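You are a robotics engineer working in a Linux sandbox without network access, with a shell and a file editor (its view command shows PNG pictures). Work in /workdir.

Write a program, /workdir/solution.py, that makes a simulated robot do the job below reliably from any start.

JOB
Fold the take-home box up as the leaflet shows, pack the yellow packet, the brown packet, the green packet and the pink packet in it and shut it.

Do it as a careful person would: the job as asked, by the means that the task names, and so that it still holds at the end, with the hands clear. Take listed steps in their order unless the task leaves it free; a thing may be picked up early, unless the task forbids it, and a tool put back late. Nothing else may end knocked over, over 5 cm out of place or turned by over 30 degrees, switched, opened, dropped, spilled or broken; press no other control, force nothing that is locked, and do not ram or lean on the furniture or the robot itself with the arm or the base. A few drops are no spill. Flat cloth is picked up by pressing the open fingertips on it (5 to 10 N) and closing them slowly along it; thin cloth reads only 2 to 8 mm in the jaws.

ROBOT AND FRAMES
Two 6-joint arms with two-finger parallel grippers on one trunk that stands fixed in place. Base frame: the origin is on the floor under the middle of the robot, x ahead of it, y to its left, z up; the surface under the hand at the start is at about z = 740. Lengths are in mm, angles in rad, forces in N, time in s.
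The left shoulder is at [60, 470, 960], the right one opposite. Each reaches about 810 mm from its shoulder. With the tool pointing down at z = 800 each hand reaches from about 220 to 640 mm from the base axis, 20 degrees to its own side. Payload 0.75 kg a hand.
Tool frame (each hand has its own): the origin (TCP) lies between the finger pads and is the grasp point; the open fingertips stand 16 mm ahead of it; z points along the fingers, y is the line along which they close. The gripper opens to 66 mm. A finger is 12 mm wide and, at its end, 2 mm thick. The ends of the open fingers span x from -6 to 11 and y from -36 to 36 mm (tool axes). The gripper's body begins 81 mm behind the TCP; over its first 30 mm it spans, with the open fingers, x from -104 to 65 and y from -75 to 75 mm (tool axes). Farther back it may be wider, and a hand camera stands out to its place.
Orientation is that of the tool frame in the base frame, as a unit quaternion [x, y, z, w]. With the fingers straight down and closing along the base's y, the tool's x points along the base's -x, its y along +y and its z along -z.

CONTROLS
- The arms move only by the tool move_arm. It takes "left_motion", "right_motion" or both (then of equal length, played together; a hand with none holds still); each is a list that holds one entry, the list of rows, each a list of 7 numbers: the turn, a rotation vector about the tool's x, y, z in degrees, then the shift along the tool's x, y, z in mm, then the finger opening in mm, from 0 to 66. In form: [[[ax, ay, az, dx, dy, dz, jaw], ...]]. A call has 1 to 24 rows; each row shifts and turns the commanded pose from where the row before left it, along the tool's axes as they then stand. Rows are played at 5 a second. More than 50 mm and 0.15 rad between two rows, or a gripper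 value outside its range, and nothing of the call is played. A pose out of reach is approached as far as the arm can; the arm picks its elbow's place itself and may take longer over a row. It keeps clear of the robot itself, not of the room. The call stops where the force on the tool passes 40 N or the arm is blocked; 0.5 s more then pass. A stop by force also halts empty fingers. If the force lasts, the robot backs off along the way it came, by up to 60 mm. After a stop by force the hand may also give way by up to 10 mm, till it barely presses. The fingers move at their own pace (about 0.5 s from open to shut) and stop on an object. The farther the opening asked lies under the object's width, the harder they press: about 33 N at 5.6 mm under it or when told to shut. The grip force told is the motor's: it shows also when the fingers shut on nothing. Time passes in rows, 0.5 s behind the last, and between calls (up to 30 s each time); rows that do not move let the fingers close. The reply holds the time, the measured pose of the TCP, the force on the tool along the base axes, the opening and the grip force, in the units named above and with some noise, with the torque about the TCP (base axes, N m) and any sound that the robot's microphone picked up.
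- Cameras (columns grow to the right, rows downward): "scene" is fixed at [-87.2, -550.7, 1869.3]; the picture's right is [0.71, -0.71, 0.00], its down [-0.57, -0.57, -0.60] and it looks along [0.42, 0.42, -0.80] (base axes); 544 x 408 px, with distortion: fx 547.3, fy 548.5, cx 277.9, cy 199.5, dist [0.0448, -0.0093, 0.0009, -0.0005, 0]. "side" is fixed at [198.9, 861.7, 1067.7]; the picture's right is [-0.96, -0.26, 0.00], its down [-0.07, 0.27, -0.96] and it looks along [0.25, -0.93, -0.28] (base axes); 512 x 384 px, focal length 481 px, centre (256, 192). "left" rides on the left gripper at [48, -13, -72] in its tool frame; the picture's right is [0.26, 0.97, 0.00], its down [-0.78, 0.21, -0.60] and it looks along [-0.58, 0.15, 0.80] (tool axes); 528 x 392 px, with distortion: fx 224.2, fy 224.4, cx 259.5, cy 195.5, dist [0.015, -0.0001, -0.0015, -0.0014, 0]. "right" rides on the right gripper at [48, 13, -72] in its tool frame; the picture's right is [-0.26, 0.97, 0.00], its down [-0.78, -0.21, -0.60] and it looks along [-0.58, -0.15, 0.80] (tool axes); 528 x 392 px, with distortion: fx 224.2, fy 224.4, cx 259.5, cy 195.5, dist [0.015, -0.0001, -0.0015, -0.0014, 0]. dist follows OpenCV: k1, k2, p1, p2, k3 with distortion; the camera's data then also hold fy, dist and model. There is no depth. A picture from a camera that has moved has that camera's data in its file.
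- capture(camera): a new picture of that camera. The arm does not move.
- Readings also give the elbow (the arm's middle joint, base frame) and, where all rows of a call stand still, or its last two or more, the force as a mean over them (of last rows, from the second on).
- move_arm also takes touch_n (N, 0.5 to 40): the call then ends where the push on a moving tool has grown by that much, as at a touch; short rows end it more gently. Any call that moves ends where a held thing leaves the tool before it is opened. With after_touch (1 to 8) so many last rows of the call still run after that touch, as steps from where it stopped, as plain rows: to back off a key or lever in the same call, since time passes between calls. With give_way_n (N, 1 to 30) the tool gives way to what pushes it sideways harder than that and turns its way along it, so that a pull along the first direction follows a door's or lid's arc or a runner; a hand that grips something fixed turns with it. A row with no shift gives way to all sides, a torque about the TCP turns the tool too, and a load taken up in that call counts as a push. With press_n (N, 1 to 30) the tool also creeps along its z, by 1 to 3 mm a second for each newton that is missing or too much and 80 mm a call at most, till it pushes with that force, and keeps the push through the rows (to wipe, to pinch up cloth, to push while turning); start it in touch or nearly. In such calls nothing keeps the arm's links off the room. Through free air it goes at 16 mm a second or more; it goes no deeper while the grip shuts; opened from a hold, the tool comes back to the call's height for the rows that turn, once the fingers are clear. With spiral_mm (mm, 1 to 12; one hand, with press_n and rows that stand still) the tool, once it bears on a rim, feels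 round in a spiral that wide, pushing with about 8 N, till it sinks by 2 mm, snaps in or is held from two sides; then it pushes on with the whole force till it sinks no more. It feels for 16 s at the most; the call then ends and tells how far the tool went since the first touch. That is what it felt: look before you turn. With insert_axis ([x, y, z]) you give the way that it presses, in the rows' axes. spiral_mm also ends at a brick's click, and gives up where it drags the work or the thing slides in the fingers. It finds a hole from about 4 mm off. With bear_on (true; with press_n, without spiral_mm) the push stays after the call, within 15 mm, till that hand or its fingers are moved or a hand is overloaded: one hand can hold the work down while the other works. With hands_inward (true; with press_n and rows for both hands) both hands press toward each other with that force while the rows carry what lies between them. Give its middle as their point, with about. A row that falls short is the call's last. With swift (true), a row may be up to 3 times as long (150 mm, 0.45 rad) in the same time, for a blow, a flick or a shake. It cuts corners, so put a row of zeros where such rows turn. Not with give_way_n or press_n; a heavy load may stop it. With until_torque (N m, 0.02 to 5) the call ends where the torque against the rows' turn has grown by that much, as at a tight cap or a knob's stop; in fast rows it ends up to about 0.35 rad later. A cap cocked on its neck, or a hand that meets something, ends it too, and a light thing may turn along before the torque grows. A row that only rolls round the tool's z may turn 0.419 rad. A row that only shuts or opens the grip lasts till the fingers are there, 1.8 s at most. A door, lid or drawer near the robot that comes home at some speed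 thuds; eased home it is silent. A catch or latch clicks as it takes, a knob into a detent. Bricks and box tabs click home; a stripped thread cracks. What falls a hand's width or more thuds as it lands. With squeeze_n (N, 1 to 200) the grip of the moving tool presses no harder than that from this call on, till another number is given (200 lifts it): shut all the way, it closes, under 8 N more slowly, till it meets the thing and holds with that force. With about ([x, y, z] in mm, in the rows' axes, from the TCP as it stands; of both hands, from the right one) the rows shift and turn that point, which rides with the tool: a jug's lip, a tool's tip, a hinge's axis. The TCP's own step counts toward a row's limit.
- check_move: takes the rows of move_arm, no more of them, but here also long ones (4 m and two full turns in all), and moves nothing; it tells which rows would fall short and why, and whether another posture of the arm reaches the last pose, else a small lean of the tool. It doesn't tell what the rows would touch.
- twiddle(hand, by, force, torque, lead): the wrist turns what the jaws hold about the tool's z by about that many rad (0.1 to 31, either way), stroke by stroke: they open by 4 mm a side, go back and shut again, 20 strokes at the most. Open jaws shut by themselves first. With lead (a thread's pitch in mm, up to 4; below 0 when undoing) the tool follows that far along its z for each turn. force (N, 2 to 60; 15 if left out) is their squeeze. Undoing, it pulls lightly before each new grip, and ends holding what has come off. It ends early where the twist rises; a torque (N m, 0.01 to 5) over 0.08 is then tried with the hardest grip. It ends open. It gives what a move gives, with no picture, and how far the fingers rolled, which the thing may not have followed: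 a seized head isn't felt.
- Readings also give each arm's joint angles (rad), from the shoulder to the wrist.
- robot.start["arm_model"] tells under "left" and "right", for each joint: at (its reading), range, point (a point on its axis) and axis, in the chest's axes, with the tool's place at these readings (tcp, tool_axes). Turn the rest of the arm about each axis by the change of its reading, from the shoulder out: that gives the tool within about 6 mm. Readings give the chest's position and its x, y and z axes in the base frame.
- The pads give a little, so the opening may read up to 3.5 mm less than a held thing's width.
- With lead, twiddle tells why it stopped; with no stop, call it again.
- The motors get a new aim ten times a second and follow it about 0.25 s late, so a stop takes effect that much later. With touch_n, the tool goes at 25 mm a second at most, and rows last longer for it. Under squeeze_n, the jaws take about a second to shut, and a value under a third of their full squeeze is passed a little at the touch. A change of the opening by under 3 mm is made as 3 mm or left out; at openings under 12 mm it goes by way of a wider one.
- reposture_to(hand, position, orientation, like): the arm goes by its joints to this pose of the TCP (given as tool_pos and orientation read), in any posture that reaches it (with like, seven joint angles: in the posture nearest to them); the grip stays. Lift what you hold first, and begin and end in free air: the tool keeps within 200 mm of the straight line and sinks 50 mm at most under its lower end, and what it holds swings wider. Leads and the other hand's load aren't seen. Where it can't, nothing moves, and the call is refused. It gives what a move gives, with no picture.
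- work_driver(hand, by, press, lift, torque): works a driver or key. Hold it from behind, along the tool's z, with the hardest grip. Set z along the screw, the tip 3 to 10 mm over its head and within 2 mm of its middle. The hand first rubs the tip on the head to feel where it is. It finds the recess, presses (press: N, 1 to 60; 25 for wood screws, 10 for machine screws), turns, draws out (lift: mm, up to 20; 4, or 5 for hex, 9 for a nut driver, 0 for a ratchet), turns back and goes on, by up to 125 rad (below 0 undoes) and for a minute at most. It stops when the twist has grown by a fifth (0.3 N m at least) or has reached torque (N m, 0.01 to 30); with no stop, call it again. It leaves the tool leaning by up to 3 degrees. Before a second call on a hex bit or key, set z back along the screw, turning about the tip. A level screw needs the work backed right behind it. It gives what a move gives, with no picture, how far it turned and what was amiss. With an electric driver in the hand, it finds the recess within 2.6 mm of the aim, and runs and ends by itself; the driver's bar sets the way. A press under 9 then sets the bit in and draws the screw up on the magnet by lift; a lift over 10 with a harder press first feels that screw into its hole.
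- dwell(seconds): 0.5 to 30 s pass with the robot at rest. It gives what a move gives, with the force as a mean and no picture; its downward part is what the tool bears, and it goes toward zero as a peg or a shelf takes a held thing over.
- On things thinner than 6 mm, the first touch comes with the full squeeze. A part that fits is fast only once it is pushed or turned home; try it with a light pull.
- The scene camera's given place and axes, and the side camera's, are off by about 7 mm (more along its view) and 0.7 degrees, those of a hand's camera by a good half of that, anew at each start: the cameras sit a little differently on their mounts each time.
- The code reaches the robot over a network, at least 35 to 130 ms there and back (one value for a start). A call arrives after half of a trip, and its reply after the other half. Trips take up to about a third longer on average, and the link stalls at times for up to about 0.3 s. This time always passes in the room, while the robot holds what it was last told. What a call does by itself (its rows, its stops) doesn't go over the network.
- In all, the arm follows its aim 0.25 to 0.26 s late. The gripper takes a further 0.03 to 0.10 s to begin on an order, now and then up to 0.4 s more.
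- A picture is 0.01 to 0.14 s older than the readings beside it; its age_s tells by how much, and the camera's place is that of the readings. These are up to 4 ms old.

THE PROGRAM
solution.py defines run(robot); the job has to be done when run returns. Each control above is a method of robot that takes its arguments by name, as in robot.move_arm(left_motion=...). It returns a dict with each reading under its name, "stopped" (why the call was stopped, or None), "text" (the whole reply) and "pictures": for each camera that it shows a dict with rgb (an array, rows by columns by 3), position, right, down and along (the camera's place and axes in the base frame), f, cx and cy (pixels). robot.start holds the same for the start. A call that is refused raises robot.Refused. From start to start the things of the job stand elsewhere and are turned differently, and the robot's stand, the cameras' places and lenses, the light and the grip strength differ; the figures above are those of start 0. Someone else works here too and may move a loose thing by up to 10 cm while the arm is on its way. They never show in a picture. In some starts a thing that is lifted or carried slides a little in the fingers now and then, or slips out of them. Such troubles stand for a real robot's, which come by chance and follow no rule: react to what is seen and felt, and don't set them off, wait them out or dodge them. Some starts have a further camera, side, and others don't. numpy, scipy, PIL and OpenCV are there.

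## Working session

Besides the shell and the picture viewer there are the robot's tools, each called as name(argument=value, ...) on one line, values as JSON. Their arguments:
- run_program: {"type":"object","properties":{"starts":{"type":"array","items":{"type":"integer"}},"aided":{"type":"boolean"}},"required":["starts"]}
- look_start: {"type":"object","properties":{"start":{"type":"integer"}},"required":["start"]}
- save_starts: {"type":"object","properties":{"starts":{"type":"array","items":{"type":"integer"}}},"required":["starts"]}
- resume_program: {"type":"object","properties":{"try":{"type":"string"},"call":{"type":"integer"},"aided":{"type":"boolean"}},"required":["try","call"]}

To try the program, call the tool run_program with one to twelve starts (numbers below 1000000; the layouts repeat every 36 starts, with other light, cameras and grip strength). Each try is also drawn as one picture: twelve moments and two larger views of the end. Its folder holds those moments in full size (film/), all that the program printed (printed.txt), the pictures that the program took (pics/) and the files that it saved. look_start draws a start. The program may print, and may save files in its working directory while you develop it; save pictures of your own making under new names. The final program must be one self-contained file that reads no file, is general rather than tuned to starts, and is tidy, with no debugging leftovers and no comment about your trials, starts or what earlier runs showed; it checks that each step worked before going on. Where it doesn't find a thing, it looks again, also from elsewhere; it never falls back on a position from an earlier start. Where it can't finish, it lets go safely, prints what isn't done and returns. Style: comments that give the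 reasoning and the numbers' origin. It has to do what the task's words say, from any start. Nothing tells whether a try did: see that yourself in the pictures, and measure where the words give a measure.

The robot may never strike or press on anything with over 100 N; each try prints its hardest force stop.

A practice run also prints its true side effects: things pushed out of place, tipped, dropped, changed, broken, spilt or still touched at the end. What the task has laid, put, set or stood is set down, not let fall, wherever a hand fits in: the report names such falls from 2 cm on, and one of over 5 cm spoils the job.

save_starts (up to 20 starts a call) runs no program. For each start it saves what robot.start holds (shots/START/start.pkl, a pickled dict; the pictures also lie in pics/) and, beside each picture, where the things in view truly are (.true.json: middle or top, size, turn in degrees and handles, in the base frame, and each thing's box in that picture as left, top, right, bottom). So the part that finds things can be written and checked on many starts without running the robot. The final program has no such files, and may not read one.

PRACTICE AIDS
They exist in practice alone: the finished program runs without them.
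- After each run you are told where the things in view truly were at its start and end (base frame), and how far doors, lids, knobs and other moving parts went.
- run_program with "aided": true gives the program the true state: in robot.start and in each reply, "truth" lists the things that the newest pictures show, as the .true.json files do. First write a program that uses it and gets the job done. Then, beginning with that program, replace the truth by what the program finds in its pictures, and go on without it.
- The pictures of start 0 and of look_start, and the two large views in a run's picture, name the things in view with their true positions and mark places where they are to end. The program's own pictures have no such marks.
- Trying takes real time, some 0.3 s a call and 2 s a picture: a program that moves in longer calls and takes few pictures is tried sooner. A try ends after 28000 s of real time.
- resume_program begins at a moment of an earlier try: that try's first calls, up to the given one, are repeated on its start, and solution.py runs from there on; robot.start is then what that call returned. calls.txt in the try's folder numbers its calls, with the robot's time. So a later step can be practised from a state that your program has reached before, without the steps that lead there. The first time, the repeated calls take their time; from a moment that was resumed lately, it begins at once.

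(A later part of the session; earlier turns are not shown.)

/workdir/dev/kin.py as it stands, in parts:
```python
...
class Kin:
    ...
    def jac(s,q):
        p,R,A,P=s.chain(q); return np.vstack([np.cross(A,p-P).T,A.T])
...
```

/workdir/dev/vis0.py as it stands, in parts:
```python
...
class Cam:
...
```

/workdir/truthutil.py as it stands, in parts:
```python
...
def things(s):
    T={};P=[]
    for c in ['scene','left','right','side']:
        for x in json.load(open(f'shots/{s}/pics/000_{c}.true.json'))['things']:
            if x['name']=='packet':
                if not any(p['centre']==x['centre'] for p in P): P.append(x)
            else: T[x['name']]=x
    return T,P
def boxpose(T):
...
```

```bash
cd /workdir && ls -la . dev runs && cat dev/kin.py && cat dev/vis0.py
```

```text
.:
total 64
drwxr-xr-x  8 agent agent 4096 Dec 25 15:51 .
drwxr-xr-x 22 root  root  4096 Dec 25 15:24 ..
drwxr-xr-x  2 agent agent 4096 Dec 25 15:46 dev
-rw-r--r--  1 agent agent  779 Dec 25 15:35 mont.py
drwxr-xr-x  2 agent agent 4096 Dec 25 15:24 pics
drwxr-xr-x  7 agent agent 4096 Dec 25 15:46 runs
drwxr-xr-x 38 agent agent 4096 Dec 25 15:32 shots
-rw-r--r--  1 agent agent 3883 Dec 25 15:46 solution.py
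drwxr-xr-x  3 agent agent 4096 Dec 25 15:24 start0
-rw-r--r--  1 agent agent 1538 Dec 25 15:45 t1.py
-rw-r--r--  1 agent agent 1454 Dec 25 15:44 t2.py
-rw-r--r--  1 agent agent 2368 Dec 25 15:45 t3.py
-rw-r--r--  1 agent agent 1111 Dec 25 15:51 t4.py
-rw-r--r--  1 agent agent  841 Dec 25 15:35 truthutil.py
drwxr-xr-x  2 agent agent 4096 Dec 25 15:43 v

dev:
total 28
drwxr-xr-x 2 agent agent 4096 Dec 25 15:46 .
drwxr-xr-x 8 agent agent 4096 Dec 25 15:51 ..
-rw-r--r-- 1 agent agent 1911 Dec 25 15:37 e1.py
-rw-r--r-- 1 agent agent 2378 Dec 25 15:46 e2.py
-rw-r--r-- 1 agent agent 1505 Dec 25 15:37 kin.py
-rw-r--r-- 1 agent agent 5211 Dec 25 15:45 vis0.py

runs:
total 28
drwxr-xr-x 7 agent agent 4096 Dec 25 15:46 .
drwxr-xr-x 8 agent agent 4096 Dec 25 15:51 ..
drwxr-xr-x 4 agent agent 4096 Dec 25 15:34 003_start0
drwxr-xr-x 4 agent agent 4096 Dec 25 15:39 004_start18
drwxr-xr-x 4 agent agent 4096 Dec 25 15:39 004_start20
drwxr-xr-x 4 agent agent 4096 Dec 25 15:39 004_start3
drwxr-xr-x 4 agent agent 4096 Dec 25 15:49 005_start0
import numpy as np
from scipy.spatial.transform import Rotation as Rot
JOINTS=[0,1,3,4,5,6]
def rot(v):
    v=np.asarray(v,float); a=np.sqrt(v@v)
    if a<1e-12: return np.eye(3)
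    x,y,z=v/a; K=np.array([[0,-z,y],[z,0,-x],[-y,x,0]])
    return np.eye(3)+np.sin(a)*K+(1-np.cos(a))*K@K
def logrot(R): return Rot.from_matrix(R).as_rotvec()
def unit(v): v=np.asarray(v,float); return v/np.linalg.norm(v)
class Kin:
    def __init__(s,m,chest):
        s.q0=np.array(m['at'])[JOINTS]; s.ax=np.array([unit(m['axis'][j]) for j in JOINTS]); s.pt=np.array(m['point'])[JOINTS]+chest
        s.rng=np.array(m['range'])[JOINTS]; s.p0=np.array(m['tcp'])+chest; s.R0=Rot.from_matrix(np.array(m['tool_axes']).T).as_matrix()
    def chain(s,q):
        R=np.eye(3);t=np.zeros(3);A=[];P=[]
        for j in range(6):
            A.append(R@s.ax[j]);P.append(R@s.pt[j]+t)
            Rj=rot(s.ax[j]*(q[j]-s.q0[j])); t=t+R@(s.pt[j]-Rj@s.pt[j]); R=R@Rj
        return R@s.p0+t,R@s.R0,np.array(A),np.array(P)
    def fk(s,q): return s.chain(q)[:2]
    def jac(s,q):
        p,R,A,P=s.chain(q); return np.vstack([np.cross(A,p-P).T,A.T])
    def ik(s,p,R,q,n=40):
        q=np.array(q,float)
        for i in range(n):
            p1,R1,A,P=s.chain(q); e=np.r_[p-p1,200*logrot(R@R1.T)]
            if e@e<1e-4: break
            J=np.vstack([np.cross(A,p1-P).T,200*A.T])
            d=np.linalg.solve(J.T@J+np.eye(6)*(4+0.05*(e@e)),J.T@e)
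            q=np.clip(q+d,s.rng[:,0]+.01,s.rng[:,1]-.01)
        return q,np.sqrt(e@e)
import cv2
class Cam:
    def __init__(s,pic):
        s.rgb=pic['rgb']; s.h,s.w=s.rgb.shape[:2]
        s.f=np.array([pic['f'],pic.get('fy',pic['f'])]); s.c=np.array([pic['cx'],pic['cy']]); s.dist=np.array(pic.get('dist',[0]*5),float)
        s.p=np.array(pic['position'],float); s.R=Rot.from_matrix(np.array([pic['right'],pic['down'],pic['along']],float).T).as_matrix()
        s.img=cv2.GaussianBlur(s.rgb.astype(np.float32),(0,0),0.6)
    def pix(s,d):
        z=np.maximum(d[...,2],1e-3); x=np.clip(d[...,0]/z,-3,3); y=np.clip(d[...,1]/z,-3,3)
        k1,k2,p1,p2,_=s.dist; r=np.minimum(x*x+y*y,3); g=1+k1*r+k2*r*r
        return np.stack([x*g+2*p1*x*y+p2*(r+2*x*x),y*g+p1*(r+2*y*y)+2*p2*x*y],-1)*s.f+s.c
    def proj(s,P,p=None,R=None):
        return s.pix((P-(s.p if p is None else p))@(s.R if R is None else R))
    def inside(s,m,b=3): return (m[...,0]>b)&(m[...,0]<s.w-1-b)&(m[...,1]>b)&(m[...,1]<s.h-1-b)
def sample(img,m):
    m=m.astype(np.float32)
    return cv2.remap(img,m[...,0],m[...,1],cv2.INTER_LINEAR,borderMode=cv2.BORDER_REPLICATE)
def chroma(img):
    L=np.log(img+6.0)
    return np.stack([L[...,0]-L[...,2],L[...,1]-.5*(L[...,0]+L[...,2]),L.mean(-1)],-1)
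HALF=[(0,-176.2),(31.5,-176.2),(34,-179.1),(65,-179.1),(67.5,-176.2),(85.6,-176.2),(88.8,-129.6),(94.3,-129.6),(94.3,-138.7),(123.3,-138.7),(133,-119.3),(133,-83.2),(135,-83.2),(135,83.2),(133,83.2),(133,114),(123.3,133.4),(94.3,133.4),(87,135.7),(93,136.8),(101,143),(111,154.5),(121,174),(121,272),(87,285),(87,293),(81.7,293),(69.3,328),(0,328)]
def flat_model(step=5):
    P=[];T=[];K=[];I=[]
    def add(a,b,kind,i):
        a=np.array(a,float);b=np.array(b,float);L=np.linalg.norm(b-a)
        if L<7: return
        n=int(max(1,round((L-4)/step)))
        for sg in(1,-1):
            for t in (2+(np.arange(n)+.5)/n*(L-4))/L:
                P.append([*((a+t*(b-a))*[sg,1]),3]);T.append([*((b-a)/L*[sg,1]*sg),0]);K.append(kind);I.append(i)
    for i,(a,b) in enumerate(zip(HALF[:-1],HALF[1:])): add(a,b,0,i)
    S=[(31.5,-82.1),(31.5,-77.6),(68,-77.6),(68,-82.1),(31.5,-82.1)]
    for i,(a,b) in enumerate(zip(S[:-1],S[1:])): add(a,b,0,100+i)
    for i,(a,b) in enumerate([((91.5,-80),(91.5,80)),((0,86.5),(88,86.5)),((0,129.8),(84,129.8)),((86,140),(86,280)),((0,293),(80,293)),((96,83.2),(130,83.2)),((96,-83.2),(130,-83.2)),((0,-86.5),(28,-86.5)),((93.3,-126),(93.3,-90)),((92.9,88),(92.9,128))]): add(a,b,1,200+i)
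    return np.array(P),np.array(T),np.array(K),np.array(I)
def box_T(b):
    return rot([0,0,b[2]]),np.array([b[0],b[1],740.])
def card_map(cam,Rb,pb,p,R):
    g=np.array([[u,v,3] for u in np.arange(-80,81,10.) for v in np.arange(-150,290,10.)])
    m=cam.proj(g@Rb.T+pb,p,R); m=m[cam.inside(m)]
    C=chroma(cam.img); v=sample(C,m[None])[0]; v=v[v[:,2]>np.percentile(v[:,2],85)-.6]
    mu=np.median(v,0); d=C-mu
    D=np.sqrt((d[...,0]/.22)**2+(d[...,1]/.12)**2+(np.where(d[...,2]<0,d[...,2]/.9,d[...,2]/.5))**2)
    return (1/(1+D**4)).astype(np.float32),C
def measure(cam,card,C,Pw,Tw,K,p,R,rng):
    m=cam.proj(Pw,p,R); t=cam.proj(Pw+Tw,p,R)-m; sc=np.linalg.norm(t,axis=1); t/=sc[:,None]+1e-9
    n=np.stack([-t[:,1],t[:,0]],1)
    ok=cam.inside(m,4)&((Pw-p)@R[:,2]>30)
    o=np.arange(-rng-4,rng+4.01,.5); M=m[:,None]+o[None,:,None]*n[:,None]
    pr=sum(sample(card,M+k*t[:,None]) for k in(-1,0,1))/3
    pc=sum(sample(cam.img,M+k*t[:,None]) for k in(-2,-1,0,1,2))/5
    N=len(o); i=np.arange(8,N-8)
    inn=(pr[:,i-3]+pr[:,i-5])/2; out=np.minimum(pr[:,i+3],pr[:,i+1]+.4)
    dark=pc[:,i+7].mean(-1)<.35*pc[:,i-4].mean(-1)
    g=np.linalg.norm((pc[:,i+1]-pc[:,i-1])@np.array([[.5,.3,-.8],[.5,.5,.5],[0,0,0]]).T*[2.5,1,1],axis=-1)
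    s0=np.clip(inn-out,0,1)*g*np.where(dark&(pc[:,i+8].mean(-1)<.35*pc[:,i-4].mean(-1)),.0,1)
    lum=pc.mean(-1); s1=np.clip(np.minimum(lum[:,i-7],lum[:,i+7])-(lum[:,i-1]+lum[:,i]+lum[:,i+1])/3,0,None)*pr[:,i-7]*pr[:,i+7]
    s=np.where(K[:,None]==0,s0,s1)*np.exp(-.5*(o[i]/rng)**2)
    k=np.clip(s.argmax(1),1,len(i)-2); r=np.arange(len(k)); best=s[r,k]
    sub=np.where(K[:,None]==0,g,s1); a,b,c=sub[r,k-1],sub[r,k],sub[r,k+1]
    off=o[i][k]+.5*np.clip(.5*(a-c)/np.minimum(a-2*b+c,-1e-6),-1,1)
    ok&=(best>np.where(K==0,2.5,2.0))&cam.inside(m+off[:,None]*n,3)
    return m+off[:,None]*n,n,ok
def fit_flat(cam,b,model,p=None,R=None,ranges=(30,20,12,8,5,3,3),sp=8,sr=.06):
    P,T,K,I=model; Rb,pb=box_T(b); Pw=P@Rb.T+pb; Tw=T@Rb.T
    p0=cam.p if p is None else p; R0=cam.R if R is None else R; x=np.zeros(6)
    f=lambda x:(p0+x[:3],rot(x[3:])@R0)
    card,C=card_map(cam,Rb,pb,p0,R0)
    for rng in ranges:
        q,n,ok=measure(cam,card,C,Pw,Tw,K,*f(x),rng)
        if rng>8: ok&=(K==0)&(I<100)
        for it in range(4):
            res=lambda x:((cam.proj(Pw[ok],*f(x))-q[ok])*n[ok]).sum(1)
            r=res(x); J=np.stack([(res(x+d)-r)/d.sum() for d in np.diag([.01]*3+[1e-5]*3)],1)
            sg=max(rng/4/(1+.3*it),.6); w=1/(1+(r/sg)**2)**2/sg**2*np.where(K[ok]==0,1,.5)*.3
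            Pi=np.diag(1/np.array([sp]*3+[sr]*3)**2); H=J.T@(w[:,None]*J)+Pi
            x=x-np.linalg.solve(H,J.T@(w*r)+Pi@x)
    r=res(x)
    return dict(p=f(x)[0],R=f(x)[1],x=x,H=H,r=r,ok=ok,q=q,n=n,good=int((abs(r)<1).sum()),seen=int(cam.inside(cam.proj(Pw,*f(x))).sum()))
```

```bash
cd /workdir && cat dev/e2.py && cat t3.py && cat mont.py && cat truthutil.py
```

```text
import pickle
def pose(r,h): return np.array(r[h+'_tool_pos'],float), Rot.from_quat(r[h+'_orientation']).as_matrix()
DOWN=np.diag([-1.,1,-1])
def run(robot):
    r=robot.start; rng=np.random.default_rng(1)
    K={h:Kin(r['arm_model'][h],np.array([0,0,960.])) for h in('left','right')}
    cmd={h:pose(r,h) for h in K}; qc={h:np.array(r[h+'_joint angles'])[JOINTS] for h in K}
    log=[]
    def goq(h,q,jaw,tag,still=0):
        q0=qc[h]; n=int(max(1,np.ceil(abs(q-q0).sum()/.1))); out=[]
        for i in range(n):
            p0,R0=cmd[h]; p1,R1=K[h].fk(q0+(q-q0)*(i+1)/n); cmd[h]=(p1,R1)
            k=int(np.ceil(np.linalg.norm(p1-p0)/45+1e-9)); rv=logrot(R0.T@R1)
            for j in range(k): out.append([float(x) for x in [*np.degrees(rv/k),*((R0@rot(rv*j/k)).T@(p1-p0)/k),jaw]])
        out+=[[0,0,0,0,0,0,jaw]]*still
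        for i in range(0,len(out),24): r=robot.move_arm(**{h+'_motion':[out[i:i+24]]})
        qc[h]=q
        log.append(dict(h=h,qc=q,tag=tag,r={k:v for k,v in r.items() if k not in('truth','pictures')}))
        if r['stopped'] or 'reach' in r['text']: print(r['text'])
    def dwell(h,t,tag):
        r=robot.dwell(seconds=t); log.append(dict(h=h,qc=qc[h],tag=tag,r={k:v for k,v in r.items() if k not in('truth','pictures')}))
    h='right'
    for p,t in [([300,-150,830],0.2),([420,30,830],.5)]:
        az=np.arctan2(p[1]+470,p[0]-60)
        q,e=K[h].ik(np.array(p,float),rot([0,0,az])@rot([0,-t,0])@DOWN,qc[h]); print(e)
        goq(h,q,66,'go'); dwell(h,1,'dw1'); dwell(h,5,'dw5'); dwell(h,30,'dw30');dwell(h,30,'dw30')
        for k in list(range(1,6))+list(range(4,-6,-1))+list(range(-4,1)): goq(h,q+k*.008,66,'st%d'%k)
        for a in [1,-1,1,-1]:
            goq(h,q+a*.08,66,'big%d'%a); dwell(h,.5,'dw')
    q,e=K[h].ik(np.array([330,-400,1020.]),DOWN,qc[h]); goq(h,q,66,'park')
    h='left'; c=r['pictures']['side']; p=c['position']+c['along']*260+c['down']*50
    Rc=np.array([c['right'],c['down'],c['along']]).T
    for a,jaw in [(0,66),(0,0),(np.pi/2,0),(np.pi/2,66),(np.pi/4,66)]:
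        R=Rot.from_matrix(np.array([c['right'],-c['along'],c['down']]).T).as_matrix()@rot([0,0,a])
        q,e=K[h].ik(p,R,qc[h],200); print(e,q)
        goq(h,q,jaw,'photo',4); robot.capture(camera='side'); robot.capture(camera='left')
    pickle.dump(dict(log=log,start={k:v for k,v in robot.start.items() if k!='pictures'}),open('log.pkl','wb'))
import sys; sys.path.insert(0,'dev')
from kin import *
exec(open('dev/vis0.py').read())
from truthutil import *
np.set_printoptions(suppress=True,linewidth=200,precision=2)
OUT=pickle.load(open('v/fits.pkl','rb'))
def pose(r,h): return np.array(r[h+'_tool_pos'],float), Rot.from_quat(r[h+'_orientation']).as_matrix()
for s in [20,3,18]:
  D=pickle.load(open(f'runs/004_start{s}/log.pkl','rb'))
  for h in ['left','right']:
    K=Kin(D['start']['arm_model'][h],np.array([0,0,960.]))
    rows=[];i=-1;qp=K.q0;sg=np.zeros(6)
    for e in D['log']:
        if 'pic' in e: i+=1
        if e['h']!=h: continue
        q=np.array(e['r'][h+'_joint angles'])[JOINTS]; sg=np.clip(sg+(q-qp)/.01,-1,1); qp=q
        if 'pic' not in e: continue
        F=OUT[s,i]
        if F['good']<.75*F['ok'].sum() or F['good']<120: continue
        cam=Cam(e['pic']); p,R,A,P=K.chain(q)
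        Jc=np.vstack([np.cross(A,cam.p-P).T,A.T])
        Jm=np.zeros((6,6));Jm[:3,:3]=R;Jm[3:,3:]=R
        Jb=np.eye(6); Jb[:3,3:]=np.cross(np.eye(3),cam.p-P[0]).T
        com=[(P[1]+P[2])/2,(P[2]+P[4])/2,p-R[:,2]*130+R[:,0]*10]; ms=[.8,.8,.9]; first=[1,3,5]
        tg=np.array([sum(m*9.81e-3*A[j]@np.cross(c-P[j],[0,0,-1]) for c,m,f in zip(com,ms,first) if j<=f) for j in range(6)])
        rows.append((F,Jc,Jm,Jb,tg,sg,R,q))
    print(s,h,len(rows))
    for name in ['off+mount','+base','+grav','+grav+gsign','+grav+back']:
        def A(r):
            F,Jc,Jm,Jb,tg,sg,R,q=r; L=[Jc*.02,Jm*([3]*3+[.007]*3)]
            if name!='off+mount': L.append(Jb*([2]*3+[.003]*3))
            if 'grav' in name: L.append((Jc*tg*[1,.004,.008,.02,.02,.02])[:,1:])
            if 'back' in name: L.append(Jc*sg*.005)
            if 'gsign' in name: L.append((Jc*np.tanh(tg/.05)*.005)[:,3:])
            return np.hstack(L)
        Hs=[np.linalg.inv(np.linalg.inv(r[0]['H'])+np.diag([.3]*3+[.001]*3)**2) for r in rows]
        H=sum(A(r).T@W@A(r) for r,W in zip(rows,Hs)); th=np.linalg.solve(H+np.eye(len(H)),sum(A(r).T@W@r[0]['x'] for r,W in zip(rows,Hs)))
        E=np.array([r[0]['x']-A(r)@th for r in rows]); chi=np.mean([e@W@e for e,W in zip(E,Hs)])
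        tip=np.array([e[:3]+np.cross(e[3:],r[6]@[-48,0,88]) for e,r in zip(E,rows)])
        print('  %-12s chi %.1f'%(name,chi),'tip',tip.std(0),np.degrees(E[:,3:].std(0)),'off deg',np.degrees(th[:6]*.02),'mount',th[6:9]*3, th[18:] if len(th)>18 else '')
import sys
from PIL import Image, ImageDraw
import os
def mont(files,out,cols=3,scale=1.0,rot=True):
    ims=[]
    for f in files:
        im=Image.open(f).convert('RGB')
        if rot and (f.endswith('_left.png') or f.endswith('_right.png')): im=im.rotate(180)
        if scale!=1: im=im.resize((int(im.width*scale),int(im.height*scale)),Image.LANCZOS)
        ImageDraw.Draw(im).text((3,3),os.path.basename(f),fill=(255,0,0))
        ims.append(im)
    w=max(i.width for i in ims);h=max(i.height for i in ims)
    cols=min(cols,len(ims))
    W=Image.new('RGB',(w*cols,h*((len(ims)+cols-1)//cols)))
    for k,i in enumerate(ims): W.paste(i,(w*(k%cols),h*(k//cols)))
    W.save(out)
if __name__=='__main__':
    mont(sys.argv[3:],'v/m.png',int(sys.argv[1]),float(sys.argv[2]))
import json,pickle,numpy as np
def things(s):
    T={};P=[]
    for c in ['scene','left','right','side']:
        for x in json.load(open(f'shots/{s}/pics/000_{c}.true.json'))['things']:
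            if x['name']=='packet':
                if not any(p['centre']==x['centre'] for p in P): P.append(x)
            else: T[x['name']]=x
    return T,P
def boxpose(T):
    b=T['take-home box']; ys=[]
    for a,bb in [('left side','right side'),('left front ear','right front ear'),('left back ear','right back ear')]:
        if 'take-home box '+a in T and 'take-home box '+bb in T:
            for k in ['centre','pivot']:
                d=np.subtract(T['take-home box '+bb][k],T['take-home box '+a][k]); ys.append(np.arctan2(d[1],d[0]))
    y=np.mean(ys) if ys else np.radians(b['yaw'])
    return np.array([b['centre'][0],b['centre'][1],y])
```

```bash
cd /workdir && ls start0/pics shots/20 shots/20/pics v && cat shots/20/pics/000_scene.true.json | head -c 5000
```

```text
shots/20:
pics
start.pkl

shots/20/pics:
000_left.json
000_left.png
000_left.true.json
000_right.json
000_right.png
000_right.true.json
000_scene.json
000_scene.png
000_scene.true.json
000_side.json
000_side.png
000_side.true.json

start0/pics:
000_left.json
000_left.png
000_right.json
000_right.png
000_scene.json
000_scene.png
000_side.json
000_side.png

v:
fits.pkl
left.png
m.png
m0.png
m1.png
m2.png
rect.pkl
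right.png
scene.png
side.png
{"time_s": 0.0, "things": [{"name": "take-home box", "centre": [392.0, 44.0, 741.0], "size": [183.0, 173.0, 3.0], "yaw": 4.0, "tilt": 0, "foot_top_z": [740.0, 743.0], "box": [228, 203, 357, 287]}, {"name": "packet", "centre": [287.0, -279.0, 752.0], "size": [136.0, 30.0, 24.0], "yaw": 111.0, "tilt": 0, "foot_top_z": [740.0, 764.0], "box": [243, 135, 292, 161]}, {"name": "take-home box inside", "top": [392.0, 46.0, 743.0], "size": [156.0, 136.0], "yaw": 4.0}, {"name": "packet", "centre": [634.0, -286.0, 752.0], "size": [136.0, 30.0, 24.0], "yaw": 125.0, "tilt": 0, "foot_top_z": [740.0, 764.0], "box": [101, 169, 153, 195]}, {"name": "packet", "centre": [405.0, -251.0, 752.0], "size": [136.0, 30.0, 24.0], "yaw": 139.0, "tilt": 0, "foot_top_z": [740.0, 764.0], "box": [196, 155, 256, 174]}, {"name": "packet", "centre": [524.0, -243.0, 752.0], "size": [136.0, 30.0, 24.0], "yaw": -102.0, "tilt": 0, "foot_top_z": [740.0, 764.0], "box": [168, 162, 189, 198]}, {"name": "take-home box left side", "centre": [279.0, 36.0, 741.0], "moves": "turns", "axis": [-0.07, 1.0, 0.0], "pivot": [301.0, 38.0, 741.0], "now": 0.0, "shut_open": [90.0, 0.0], "box": [307, 197, 374, 249]}, {"name": "take-home box back wall", "centre": [385.0, 152.0, 741.0], "moves": "turns", "axis": [1.0, 0.07, 0.0], "pivot": [387.0, 130.0, 741.0], "now": -0.0, "shut_open": [90.0, 0.0], "box": [273, 250, 371, 302]}, {"name": "take-home box left back ear", "centre": [272.0, 144.0, 741.0], "handles": [[280.0, 162.0, 741.0]], "moves": "turns", "axis": [1.0, 0.07, 0.0], "pivot": [273.0, 119.0, 741.0], "now": 0.0, "shut_open": [90.0, 0.0], "box": [356, 241, 386, 265]}, {"name": "take-home box inner wall", "centre": [403.0, -113.0, 741.0], "handles": [[404.0, -126.0, 741.0]], "moves": "turns", "axis":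 [-1.0, -0.07, 0.0], "pivot": [402.0, -92.0, 741.0], "now": 0.0, "shut_open": [90.0, 0.0], "box": [211, 182, 292, 217]}, {"name": "take-home box front wall", "centre": [400.0, -64.0, 741.0], "moves": "turns", "axis": [-1.0, -0.07, 0.0], "pivot": [398.0, -42.0, 741.0], "now": -0.0, "shut_open": [90.0, 0.0], "box": [218, 192, 305, 231]}, {"name": "take-home box left front ear", "centre": [287.0, -74.0, 741.0], "handles": [[297.0, -94.0, 741.0]], "moves": "turns", "axis": [-1.0, -0.07, 0.0], "pivot": [285.0, -47.0, 741.0], "now": -0.0, "shut_open": [90.0, 0.0], "box": [294, 187, 322, 203]}, {"name": "take-home box right side", "centre": [505.0, 52.0, 741.0], "moves": "turns", "axis": [0.07, -1.0, 0.0], "pivot": [484.0, 50.0, 741.0], "now": 0.0, "shut_open": [90.0, 0.0], "box": [209, 232, 271, 295]}, {"name": "take-home box wall top", "centre": [401.0, -89.0, 741.0], "moves": "turns", "axis": [-1.0, -0.07, 0.0], "pivot": [401.0, -85.0, 741.0], "now": -0.0, "shut_open": [90.0, 0.0], "box": [219, 191, 293, 218]}, {"name": "take-home box right back ear", "centre": [498.0, 159.0, 741.0], "handles": [[492.0, 177.0, 741.0]], "moves": "turns", "axis": [1.0, 0.07, 0.0], "pivot": [500.0, 135.0, 741.0], "now": 0.0, "shut_open": [90.0, 0.0], "box": [251, 285, 285, 311]}, {"name": "take-home box lid", "centre": [378.0, 255.0, 741.0], "moves": "turns", "axis": [1.0, 0.07, 0.0], "pivot": [384.0, 173.0, 741.0], "now": 0.0, "shut_open": [90.0, 0.0], "box": [288, 264, 435, 374]}]}
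```

look_start(start=20)

```text
clock: 0.0
left_tool_pos: [346.9, 72.3, 1032.3]
left_orientation: [0.0, 1.0, 0.006, -0.003]
left_force: [0.1, 0.7, 0.5]
left_ft_torque: [-0.03, -0.02, -0.01]
left_grip_width: 65.9
left_grasp_force: 0.0
left_joint angles: [0.946, 0.497, 0.0, 0.951, 0.0, 1.707, 0.944]
left_elbow: [173.9, 312.0, 1195.0]
right_tool_pos: [333.3, -335.4, 969.6]
right_orientation: [-0.001, 1.0, -0.002, -0.004]
right_force: [-0.3, 0.0, -0.3]
right_ft_torque: [0.0, -0.02, 0.0]
right_grip_width: 65.9
right_grasp_force: 0.0
right_joint angles: [0.457, -0.124, 0.0, 2.019, 0.002, 1.255, 0.454]
right_elbow: [80.2, -460.1, 1265.1]
chest position: [-0.0, 0.1, 960.1]
chest axes: [[1.0, 0.0, 0.0], [0.0, 1.0, 0.0], [0.0, 0.0, 1.0]]
pictures: runs/006_start20/pics/000_scene.png, runs/006_start20/pics/000_right.png, runs/006_start20/pics/000_left.png, runs/006_start20/pics/000_side.png
```

```bash
cd /workdir && python3 mont.py 2 1.5 runs/006_start20/pics/000_scene.png runs/006_start20/pics/000_side.png shots/20/pics/000_left.png shots/20/pics/000_right.png
```

```text
(no output)
```

View /workdir/v/m.png

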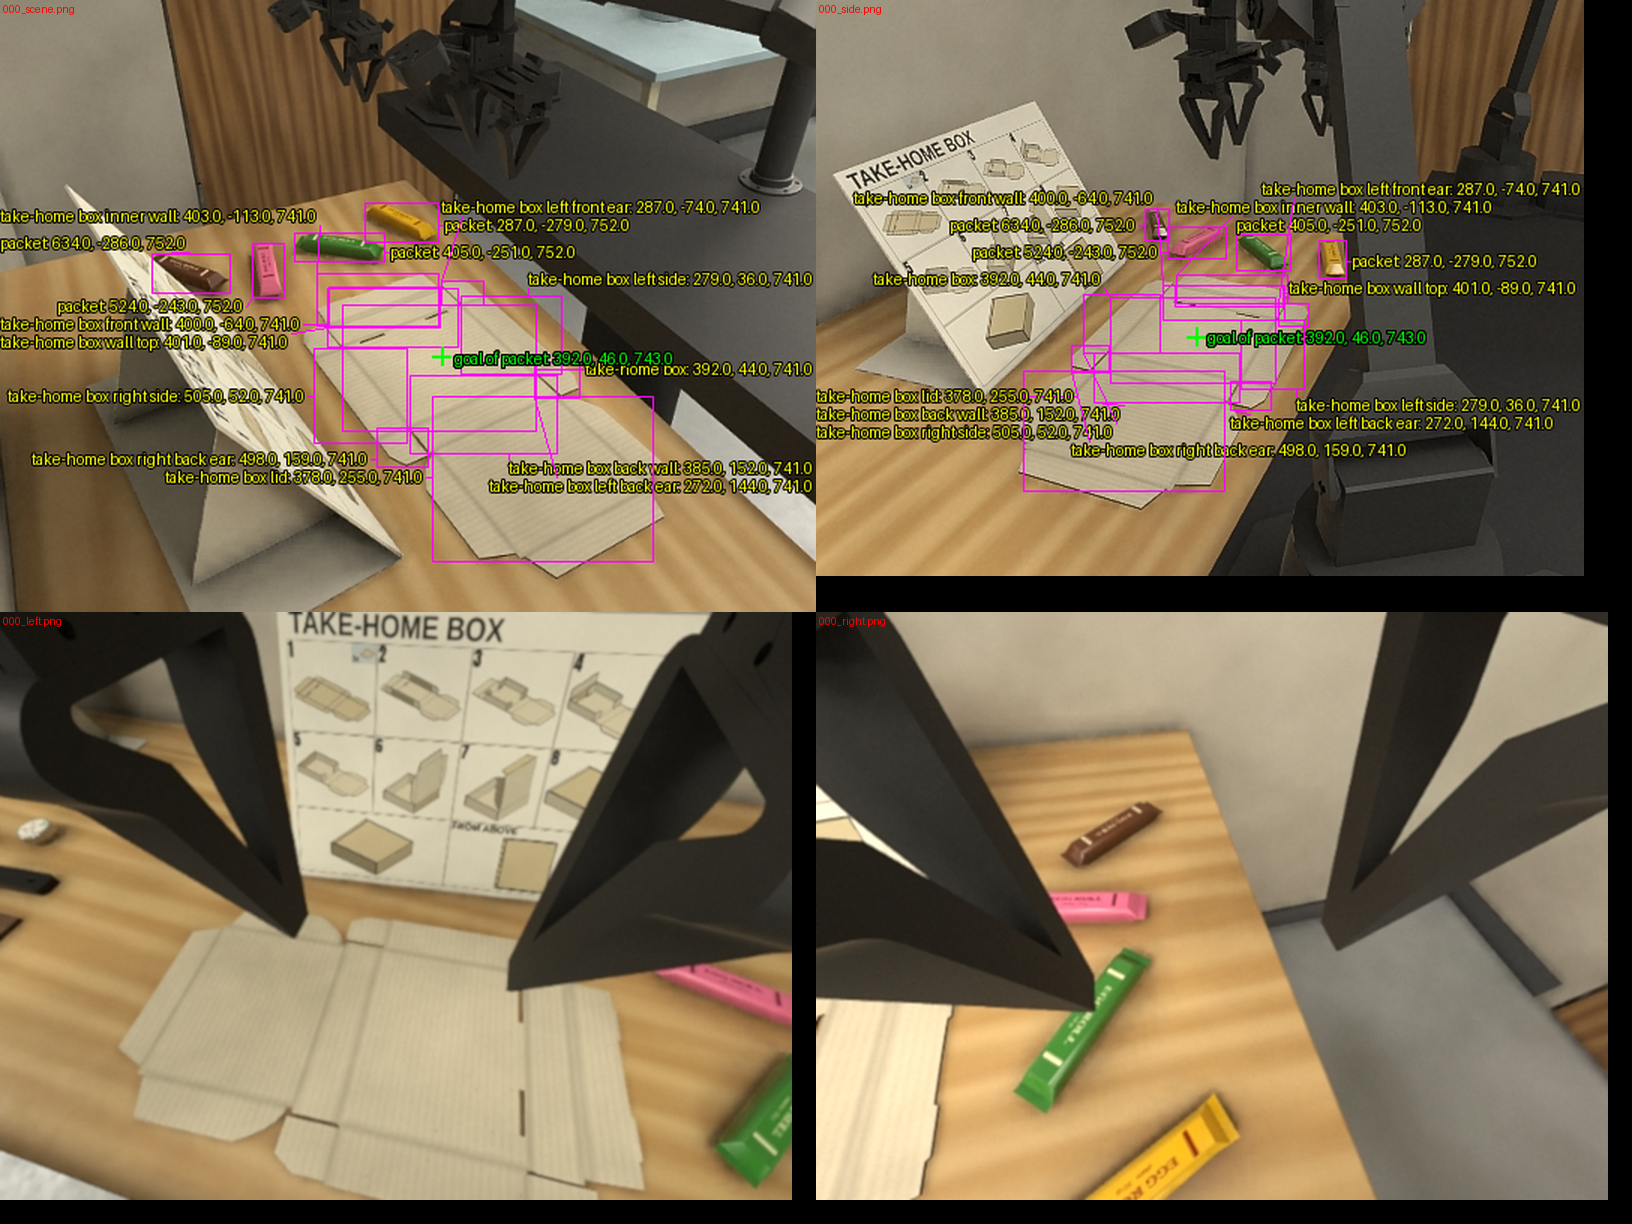

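```bash
cd /workdir && cat > dev/arm.py <<'EOF'
import numpy as np
from scipy.spatial.transform import Rotation

TABLE = 740.0
TIP = 16.0
JOINTS = [0, 1, 3, 4, 5, 6]
UP = np.array([0.0, 0.0, 1.0])

def vec(*a):
    return np.array(a, float)

def unit(v):
    v = np.asarray(v, float)
    return v / (np.linalg.norm(v) + 1e-12)

def rot(v):
    v = np.asarray(v, float)
    a = np.sqrt(v @ v)
    if a < 1e-12:
        return np.eye(3)
    x, y, z = v / a
    k = np.array([[0, -z, y], [z, 0, -x], [-y, x, 0]])
    return np.eye(3) + np.sin(a) * k + (1 - np.cos(a)) * k @ k

def rx(d): return rot([np.radians(d), 0, 0])
def ry(d): return rot([0, np.radians(d), 0])
def rz(d): return rot([0, 0, np.radians(d)])

def logrot(R):
    return Rotation.from_matrix(R).as_rotvec()

def axes(z, y):
    z = unit(z)
    y = unit(np.asarray(y, float) - z * (z @ y))
    return np.array([np.cross(y, z), y, z]).T

class Arm:
    def __init__(self, name, start):
        m = start['arm_model'][name]
        chest = vec(0, 0, 960)
        self.name = name
        self.q0 = np.array(m['at'])[JOINTS]
        self.axis = np.array([unit(m['axis'][j]) for j in JOINTS])
        self.point = np.array(m['point'])[JOINTS] + chest
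        self.range = np.array(m['range'])[JOINTS]
        self.p0 = np.array(m['tcp']) + chest
        self.R0 = Rotation.from_matrix(np.array(m['tool_axes']).T).as_matrix()
        self.cal = np.zeros(18)
        self.bias = np.zeros(6)
        self.read(start)
        self.cmd = (np.array(start[name + '_tool_pos'], float), Rotation.from_quat(start[name + '_orientation']).as_matrix())
        self.qc = self.q.copy()
        self.aim = self.pose()
        self.jaw = 66.0
        self.dir = np.zeros(6)

    def read(self, r):
        self.q = np.array(r[self.name + '_joint angles'])[JOINTS]
        self.force = np.array(r.get(self.name + '_mean force', r[self.name + '_force']), float)
        self.width = r[self.name + '_grip_width']
        self.grip = r[self.name + '_grasp_force']

    def chain(self, q):
        R, t, A, P = np.eye(3), np.zeros(3), [], []
        for j in range(6):
            A.append(R @ self.axis[j])
            P.append(R @ self.point[j] + t)
            Rj = rot(self.axis[j] * (q[j] - self.q0[j]))
            t = t + R @ (self.point[j] - Rj @ self.point[j])
            R = R @ Rj
        return R @ self.p0 + t, R @ self.R0, np.array(A), np.array(P)

    def pose(self, q=None, cal=None):
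        q = self.q if q is None else q
        cal = self.cal if cal is None else cal
        p, R = self.chain(q + cal[:6])[:2]
        Rb = rot(cal[15:18])
        return Rb @ (p + R[:, 2] * TIP - self.point[0]) + self.point[0] + cal[12:15], Rb @ R

    def solve(self, tip, R, q, n=30):
        Rb = rot(self.cal[15:18])
        R = Rb.T @ R
        p = Rb.T @ (tip - self.point[0] - self.cal[12:15]) + self.point[0] - R[:, 2] * TIP
        q = np.array(q, float)
        for _ in range(n):
            p1, R1, A, P = self.chain(q + self.cal[:6])
            e = np.r_[p - p1, 200 * logrot(R @ R1.T)]
            if e @ e < 1e-3:
                break
            J = np.vstack([np.cross(A, p1 - P).T, 200 * A.T])
            d = np.linalg.solve(J.T @ J + np.eye(6) * (4 + 0.05 * (e @ e)), J.T @ e)
            q = np.clip(q + d, self.range[:, 0] + .04, self.range[:, 1] - .04)
        return q, np.sqrt(e @ e)

    def band(self, q):
        p, _, _, P = self.chain(q)
        r = lambda x: np.linalg.norm((x - P[0])[:2])
        g = (0.8 * r(P[2]) + r(P[4]) + 0.4 * r(p)) / 1000
        return vec(0, 14.7 - 27.5 * g, -4, 0, 3.4, 0) * 1e-3 + self.bias, vec(2.9, 7.8 + 14.5 * g, 6.4, 4.7, 3.5, 3.5) * 1e-3

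    def line(self, tip, R=None, jaw=None, step=40.0, turn=0.11, start=None):
        p0, R0, j0 = (*self.aim, self.jaw) if start is None else start
        R = R0 if R is None else R
        jaw = j0 if jaw is None else jaw
        w = logrot(R0.T @ R)
        n = int(max(1, np.ceil(max(np.linalg.norm(tip - p0) / step, np.linalg.norm(w) / turn))))
        return [(p0 + (tip - p0) * k / n, R0 @ rot(w * k / n), j0 + (jaw - j0) * k / n) for k in range(1, n + 1)]

    def rows(self, path):
        """One list of rows for each pose of the path."""
        out, q = [], self.q.copy()
        for tip, R, jaw in path:
            qd, err = self.solve(tip, R, q)
            if err > 3:
                print('  REACH', self.name, np.round(tip), round(err, 1))
            mid, half = self.band(qd)
            d = qd - q
            self.dir = np.where(abs(d) > 1e-5, np.clip(d / 0.001, -1, 1), self.dir)
            self.qc = qd + mid + half * self.dir
            q = qd
            p0, R0 = self.cmd
            self.cmd = p1, R1 = self.chain(self.qc)[:2]
            w = logrot(R0.T @ R1)
            n = int(max(1, np.ceil(max(np.linalg.norm(p1 - p0) / 49, np.linalg.norm(w) / .147))))
            out.append([[float(x) for x in (*np.degrees(w / n), *((R0 @ rot(w * k / n)).T @ (p1 - p0) / n), np.clip(jaw, 0, 66))] for k in range(n)])
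            self.aim, self.jaw = (tip, R), jaw
        self.qd = q
        return out

    def learn(self):
        err = np.clip(self.qd - self.q, -.03, .03)
        self.bias += err * (abs(self.dir) > .99) * 0.8
EOF
cat > dev/mkcal.py <<'EOF'
import sys,pickle; sys.path.insert(0,'dev'); sys.path.insert(0,'.')
exec(open('dev/arm.py').read()); Rot=Rotation
exec(open('dev/vis0.py').read())
from scipy.optimize import least_squares
np.set_printoptions(suppress=True,linewidth=200,precision=3)
OUT=pickle.load(open('v/fits.pkl','rb')); CAL={}
SIG=np.array([.02]*3+[.05]*3+[3]*3+[.007]*3+[2]*3+[.003]*3)
for s in [20,3,18]:
  D=pickle.load(open(f'runs/004_start{s}/log.pkl','rb'))
  for h in ['left','right']:
    A=Arm(h,D['start']); rows=[];i=-1
    for e in D['log']:
        if 'pic' in e: i+=1
        if e['h']!=h or 'pic' not in e: continue
        F=OUT[s,i]
        if F['good']<.75*F['ok'].sum() or F['good']<120: continue
        q=np.array(e['r'][h+'_joint angles'])[JOINTS]; cam=Cam(e['pic']); p,R=A.pose(q,np.zeros(18))
        W=np.linalg.cholesky(np.linalg.inv(np.linalg.inv(F['H'])+np.diag([.3]*3+[.001]*3)**2)).T
        rows.append((q,R.T@(cam.p-p),R.T@cam.R,F,W))
    def res(x):
        c=x*SIG; o=[x]
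        for q,mp,mR,F,W in rows:
            p,R=A.pose(q,c); o.append(W@np.r_[p+R@(mp+c[6:9])-F['p'],logrot(R@rot(c[9:12])@mR@F['R'].T)])
        return np.concatenate(o)
    r=least_squares(res,np.zeros(18)); CAL[s,h]=r.x*SIG; print(s,h,len(rows),r.cost,r.x*SIG, np.array([w[1] for w in rows]).std(0))
    C=np.linalg.inv(r.jac.T@r.jac); q=rows[5][0]
    J=np.array([(A.pose(q,(r.x+d*1e-3)*SIG)[0]-A.pose(q,r.x*SIG)[0])/1e-3 for d in np.eye(18)]).T; print('   tip sd',np.sqrt(np.diag(J@C@J.T)), A.range.T if s==20 else '')
pickle.dump(CAL,open('v/cal.pkl','wb'))
EOF
python3 dev/mkcal.py; python3 -c "
from truthutil import *
print(boxpose(things(20)[0]))"; cat runs/005_start0/calls.txt | head -20
```

```text
20 left 16 66.43695038622882 [-0.01  -0.002 -0.004  0.021  0.008 -0.004  5.442 -1.232 -3.395 -0.001 -0.003  0.    -2.562 -2.193 -1.465  0.001 -0.002  0.   ] [0.454 0.216 0.262]
   tip sd [0.36  0.337 0.665] [[-3.054 -1.815  0.035 -3.054 -1.833 -3.054]
 [ 3.054  1.222  3.107  3.054  2.199  3.054]]
20 right 16 58.45890898089806 [ 0.004  0.005 -0.008 -0.018  0.016  0.002 -3.951 -1.44   3.803 -0.002 -0.001 -0.     0.882  1.094 -2.933 -0.003 -0.003  0.   ] [0.252 0.29  0.32 ]
   tip sd [0.276 0.264 0.724] [[-3.054 -1.815  0.035 -3.054 -1.833 -3.054]
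 [ 3.054  1.222  3.107  3.054  2.199  3.054]]
3 left 16 72.10230892725122 [ 0.023 -0.001  0.003 -0.076 -0.003  0.031 -0.717  3.332 -0.043  0.003  0.005 -0.001 -0.137 -4.094 -0.923  0.002 -0.002 -0.001] [0.34  0.304 0.249]
   tip sd [0.379 0.312 0.64 ] 
3 right 15 71.41242785866957 [-0.003  0.003 -0.004  0.015 -0.048  0.037 -2.597  0.738  0.816  0.005 -0.003  0.    -8.721 -2.485 -1.138  0.002 -0.002 -0.   ] [0.208 0.395 0.331]
   tip sd [0.305 0.312 0.779] 
18 left 16 59.656330125207 [-0.011 -0.003 -0.003  0.035  0.008 -0.046 -4.297 -0.198  4.571  0.003 -0.004  0.001 -0.44   0.548 -2.195  0.001 -0.001  0.   ] [0.262 0.312 0.284]
   tip sd [0.366 0.337 0.665] 
18 right 16 56.648221047379735 [ 0.     0.003 -0.003 -0.007 -0.03   0.022 -3.992  2.283 -1.06   0.001 -0.001 -0.    -6.027  1.098 -0.333 -0.    -0.001  0.   ] [0.326 0.259 0.241]
   tip sd [0.279 0.264 0.77 ] 
[3.92000000e+02 4.40000000e+01 6.82003102e-02]
1 5.4 s move_arm
2 6.2 s move_arm
3 7.9 s dwell
4 13.5 s dwell
5 44.1 s dwell
6 74.7 s dwell
7 75.7 s move_arm
8 76.5 s move_arm
9 77.3 s move_arm
10 78.1 s move_arm
11 79.0 s move_arm
12 79.8 s move_arm
13 80.7 s move_arm
14 81.5 s move_arm
15 82.4 s move_arm
16 83.3 s move_arm
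17 84.1 s move_arm
18 84.9 s move_arm
19 85.8 s move_arm
20 86.7 s move_arm
```

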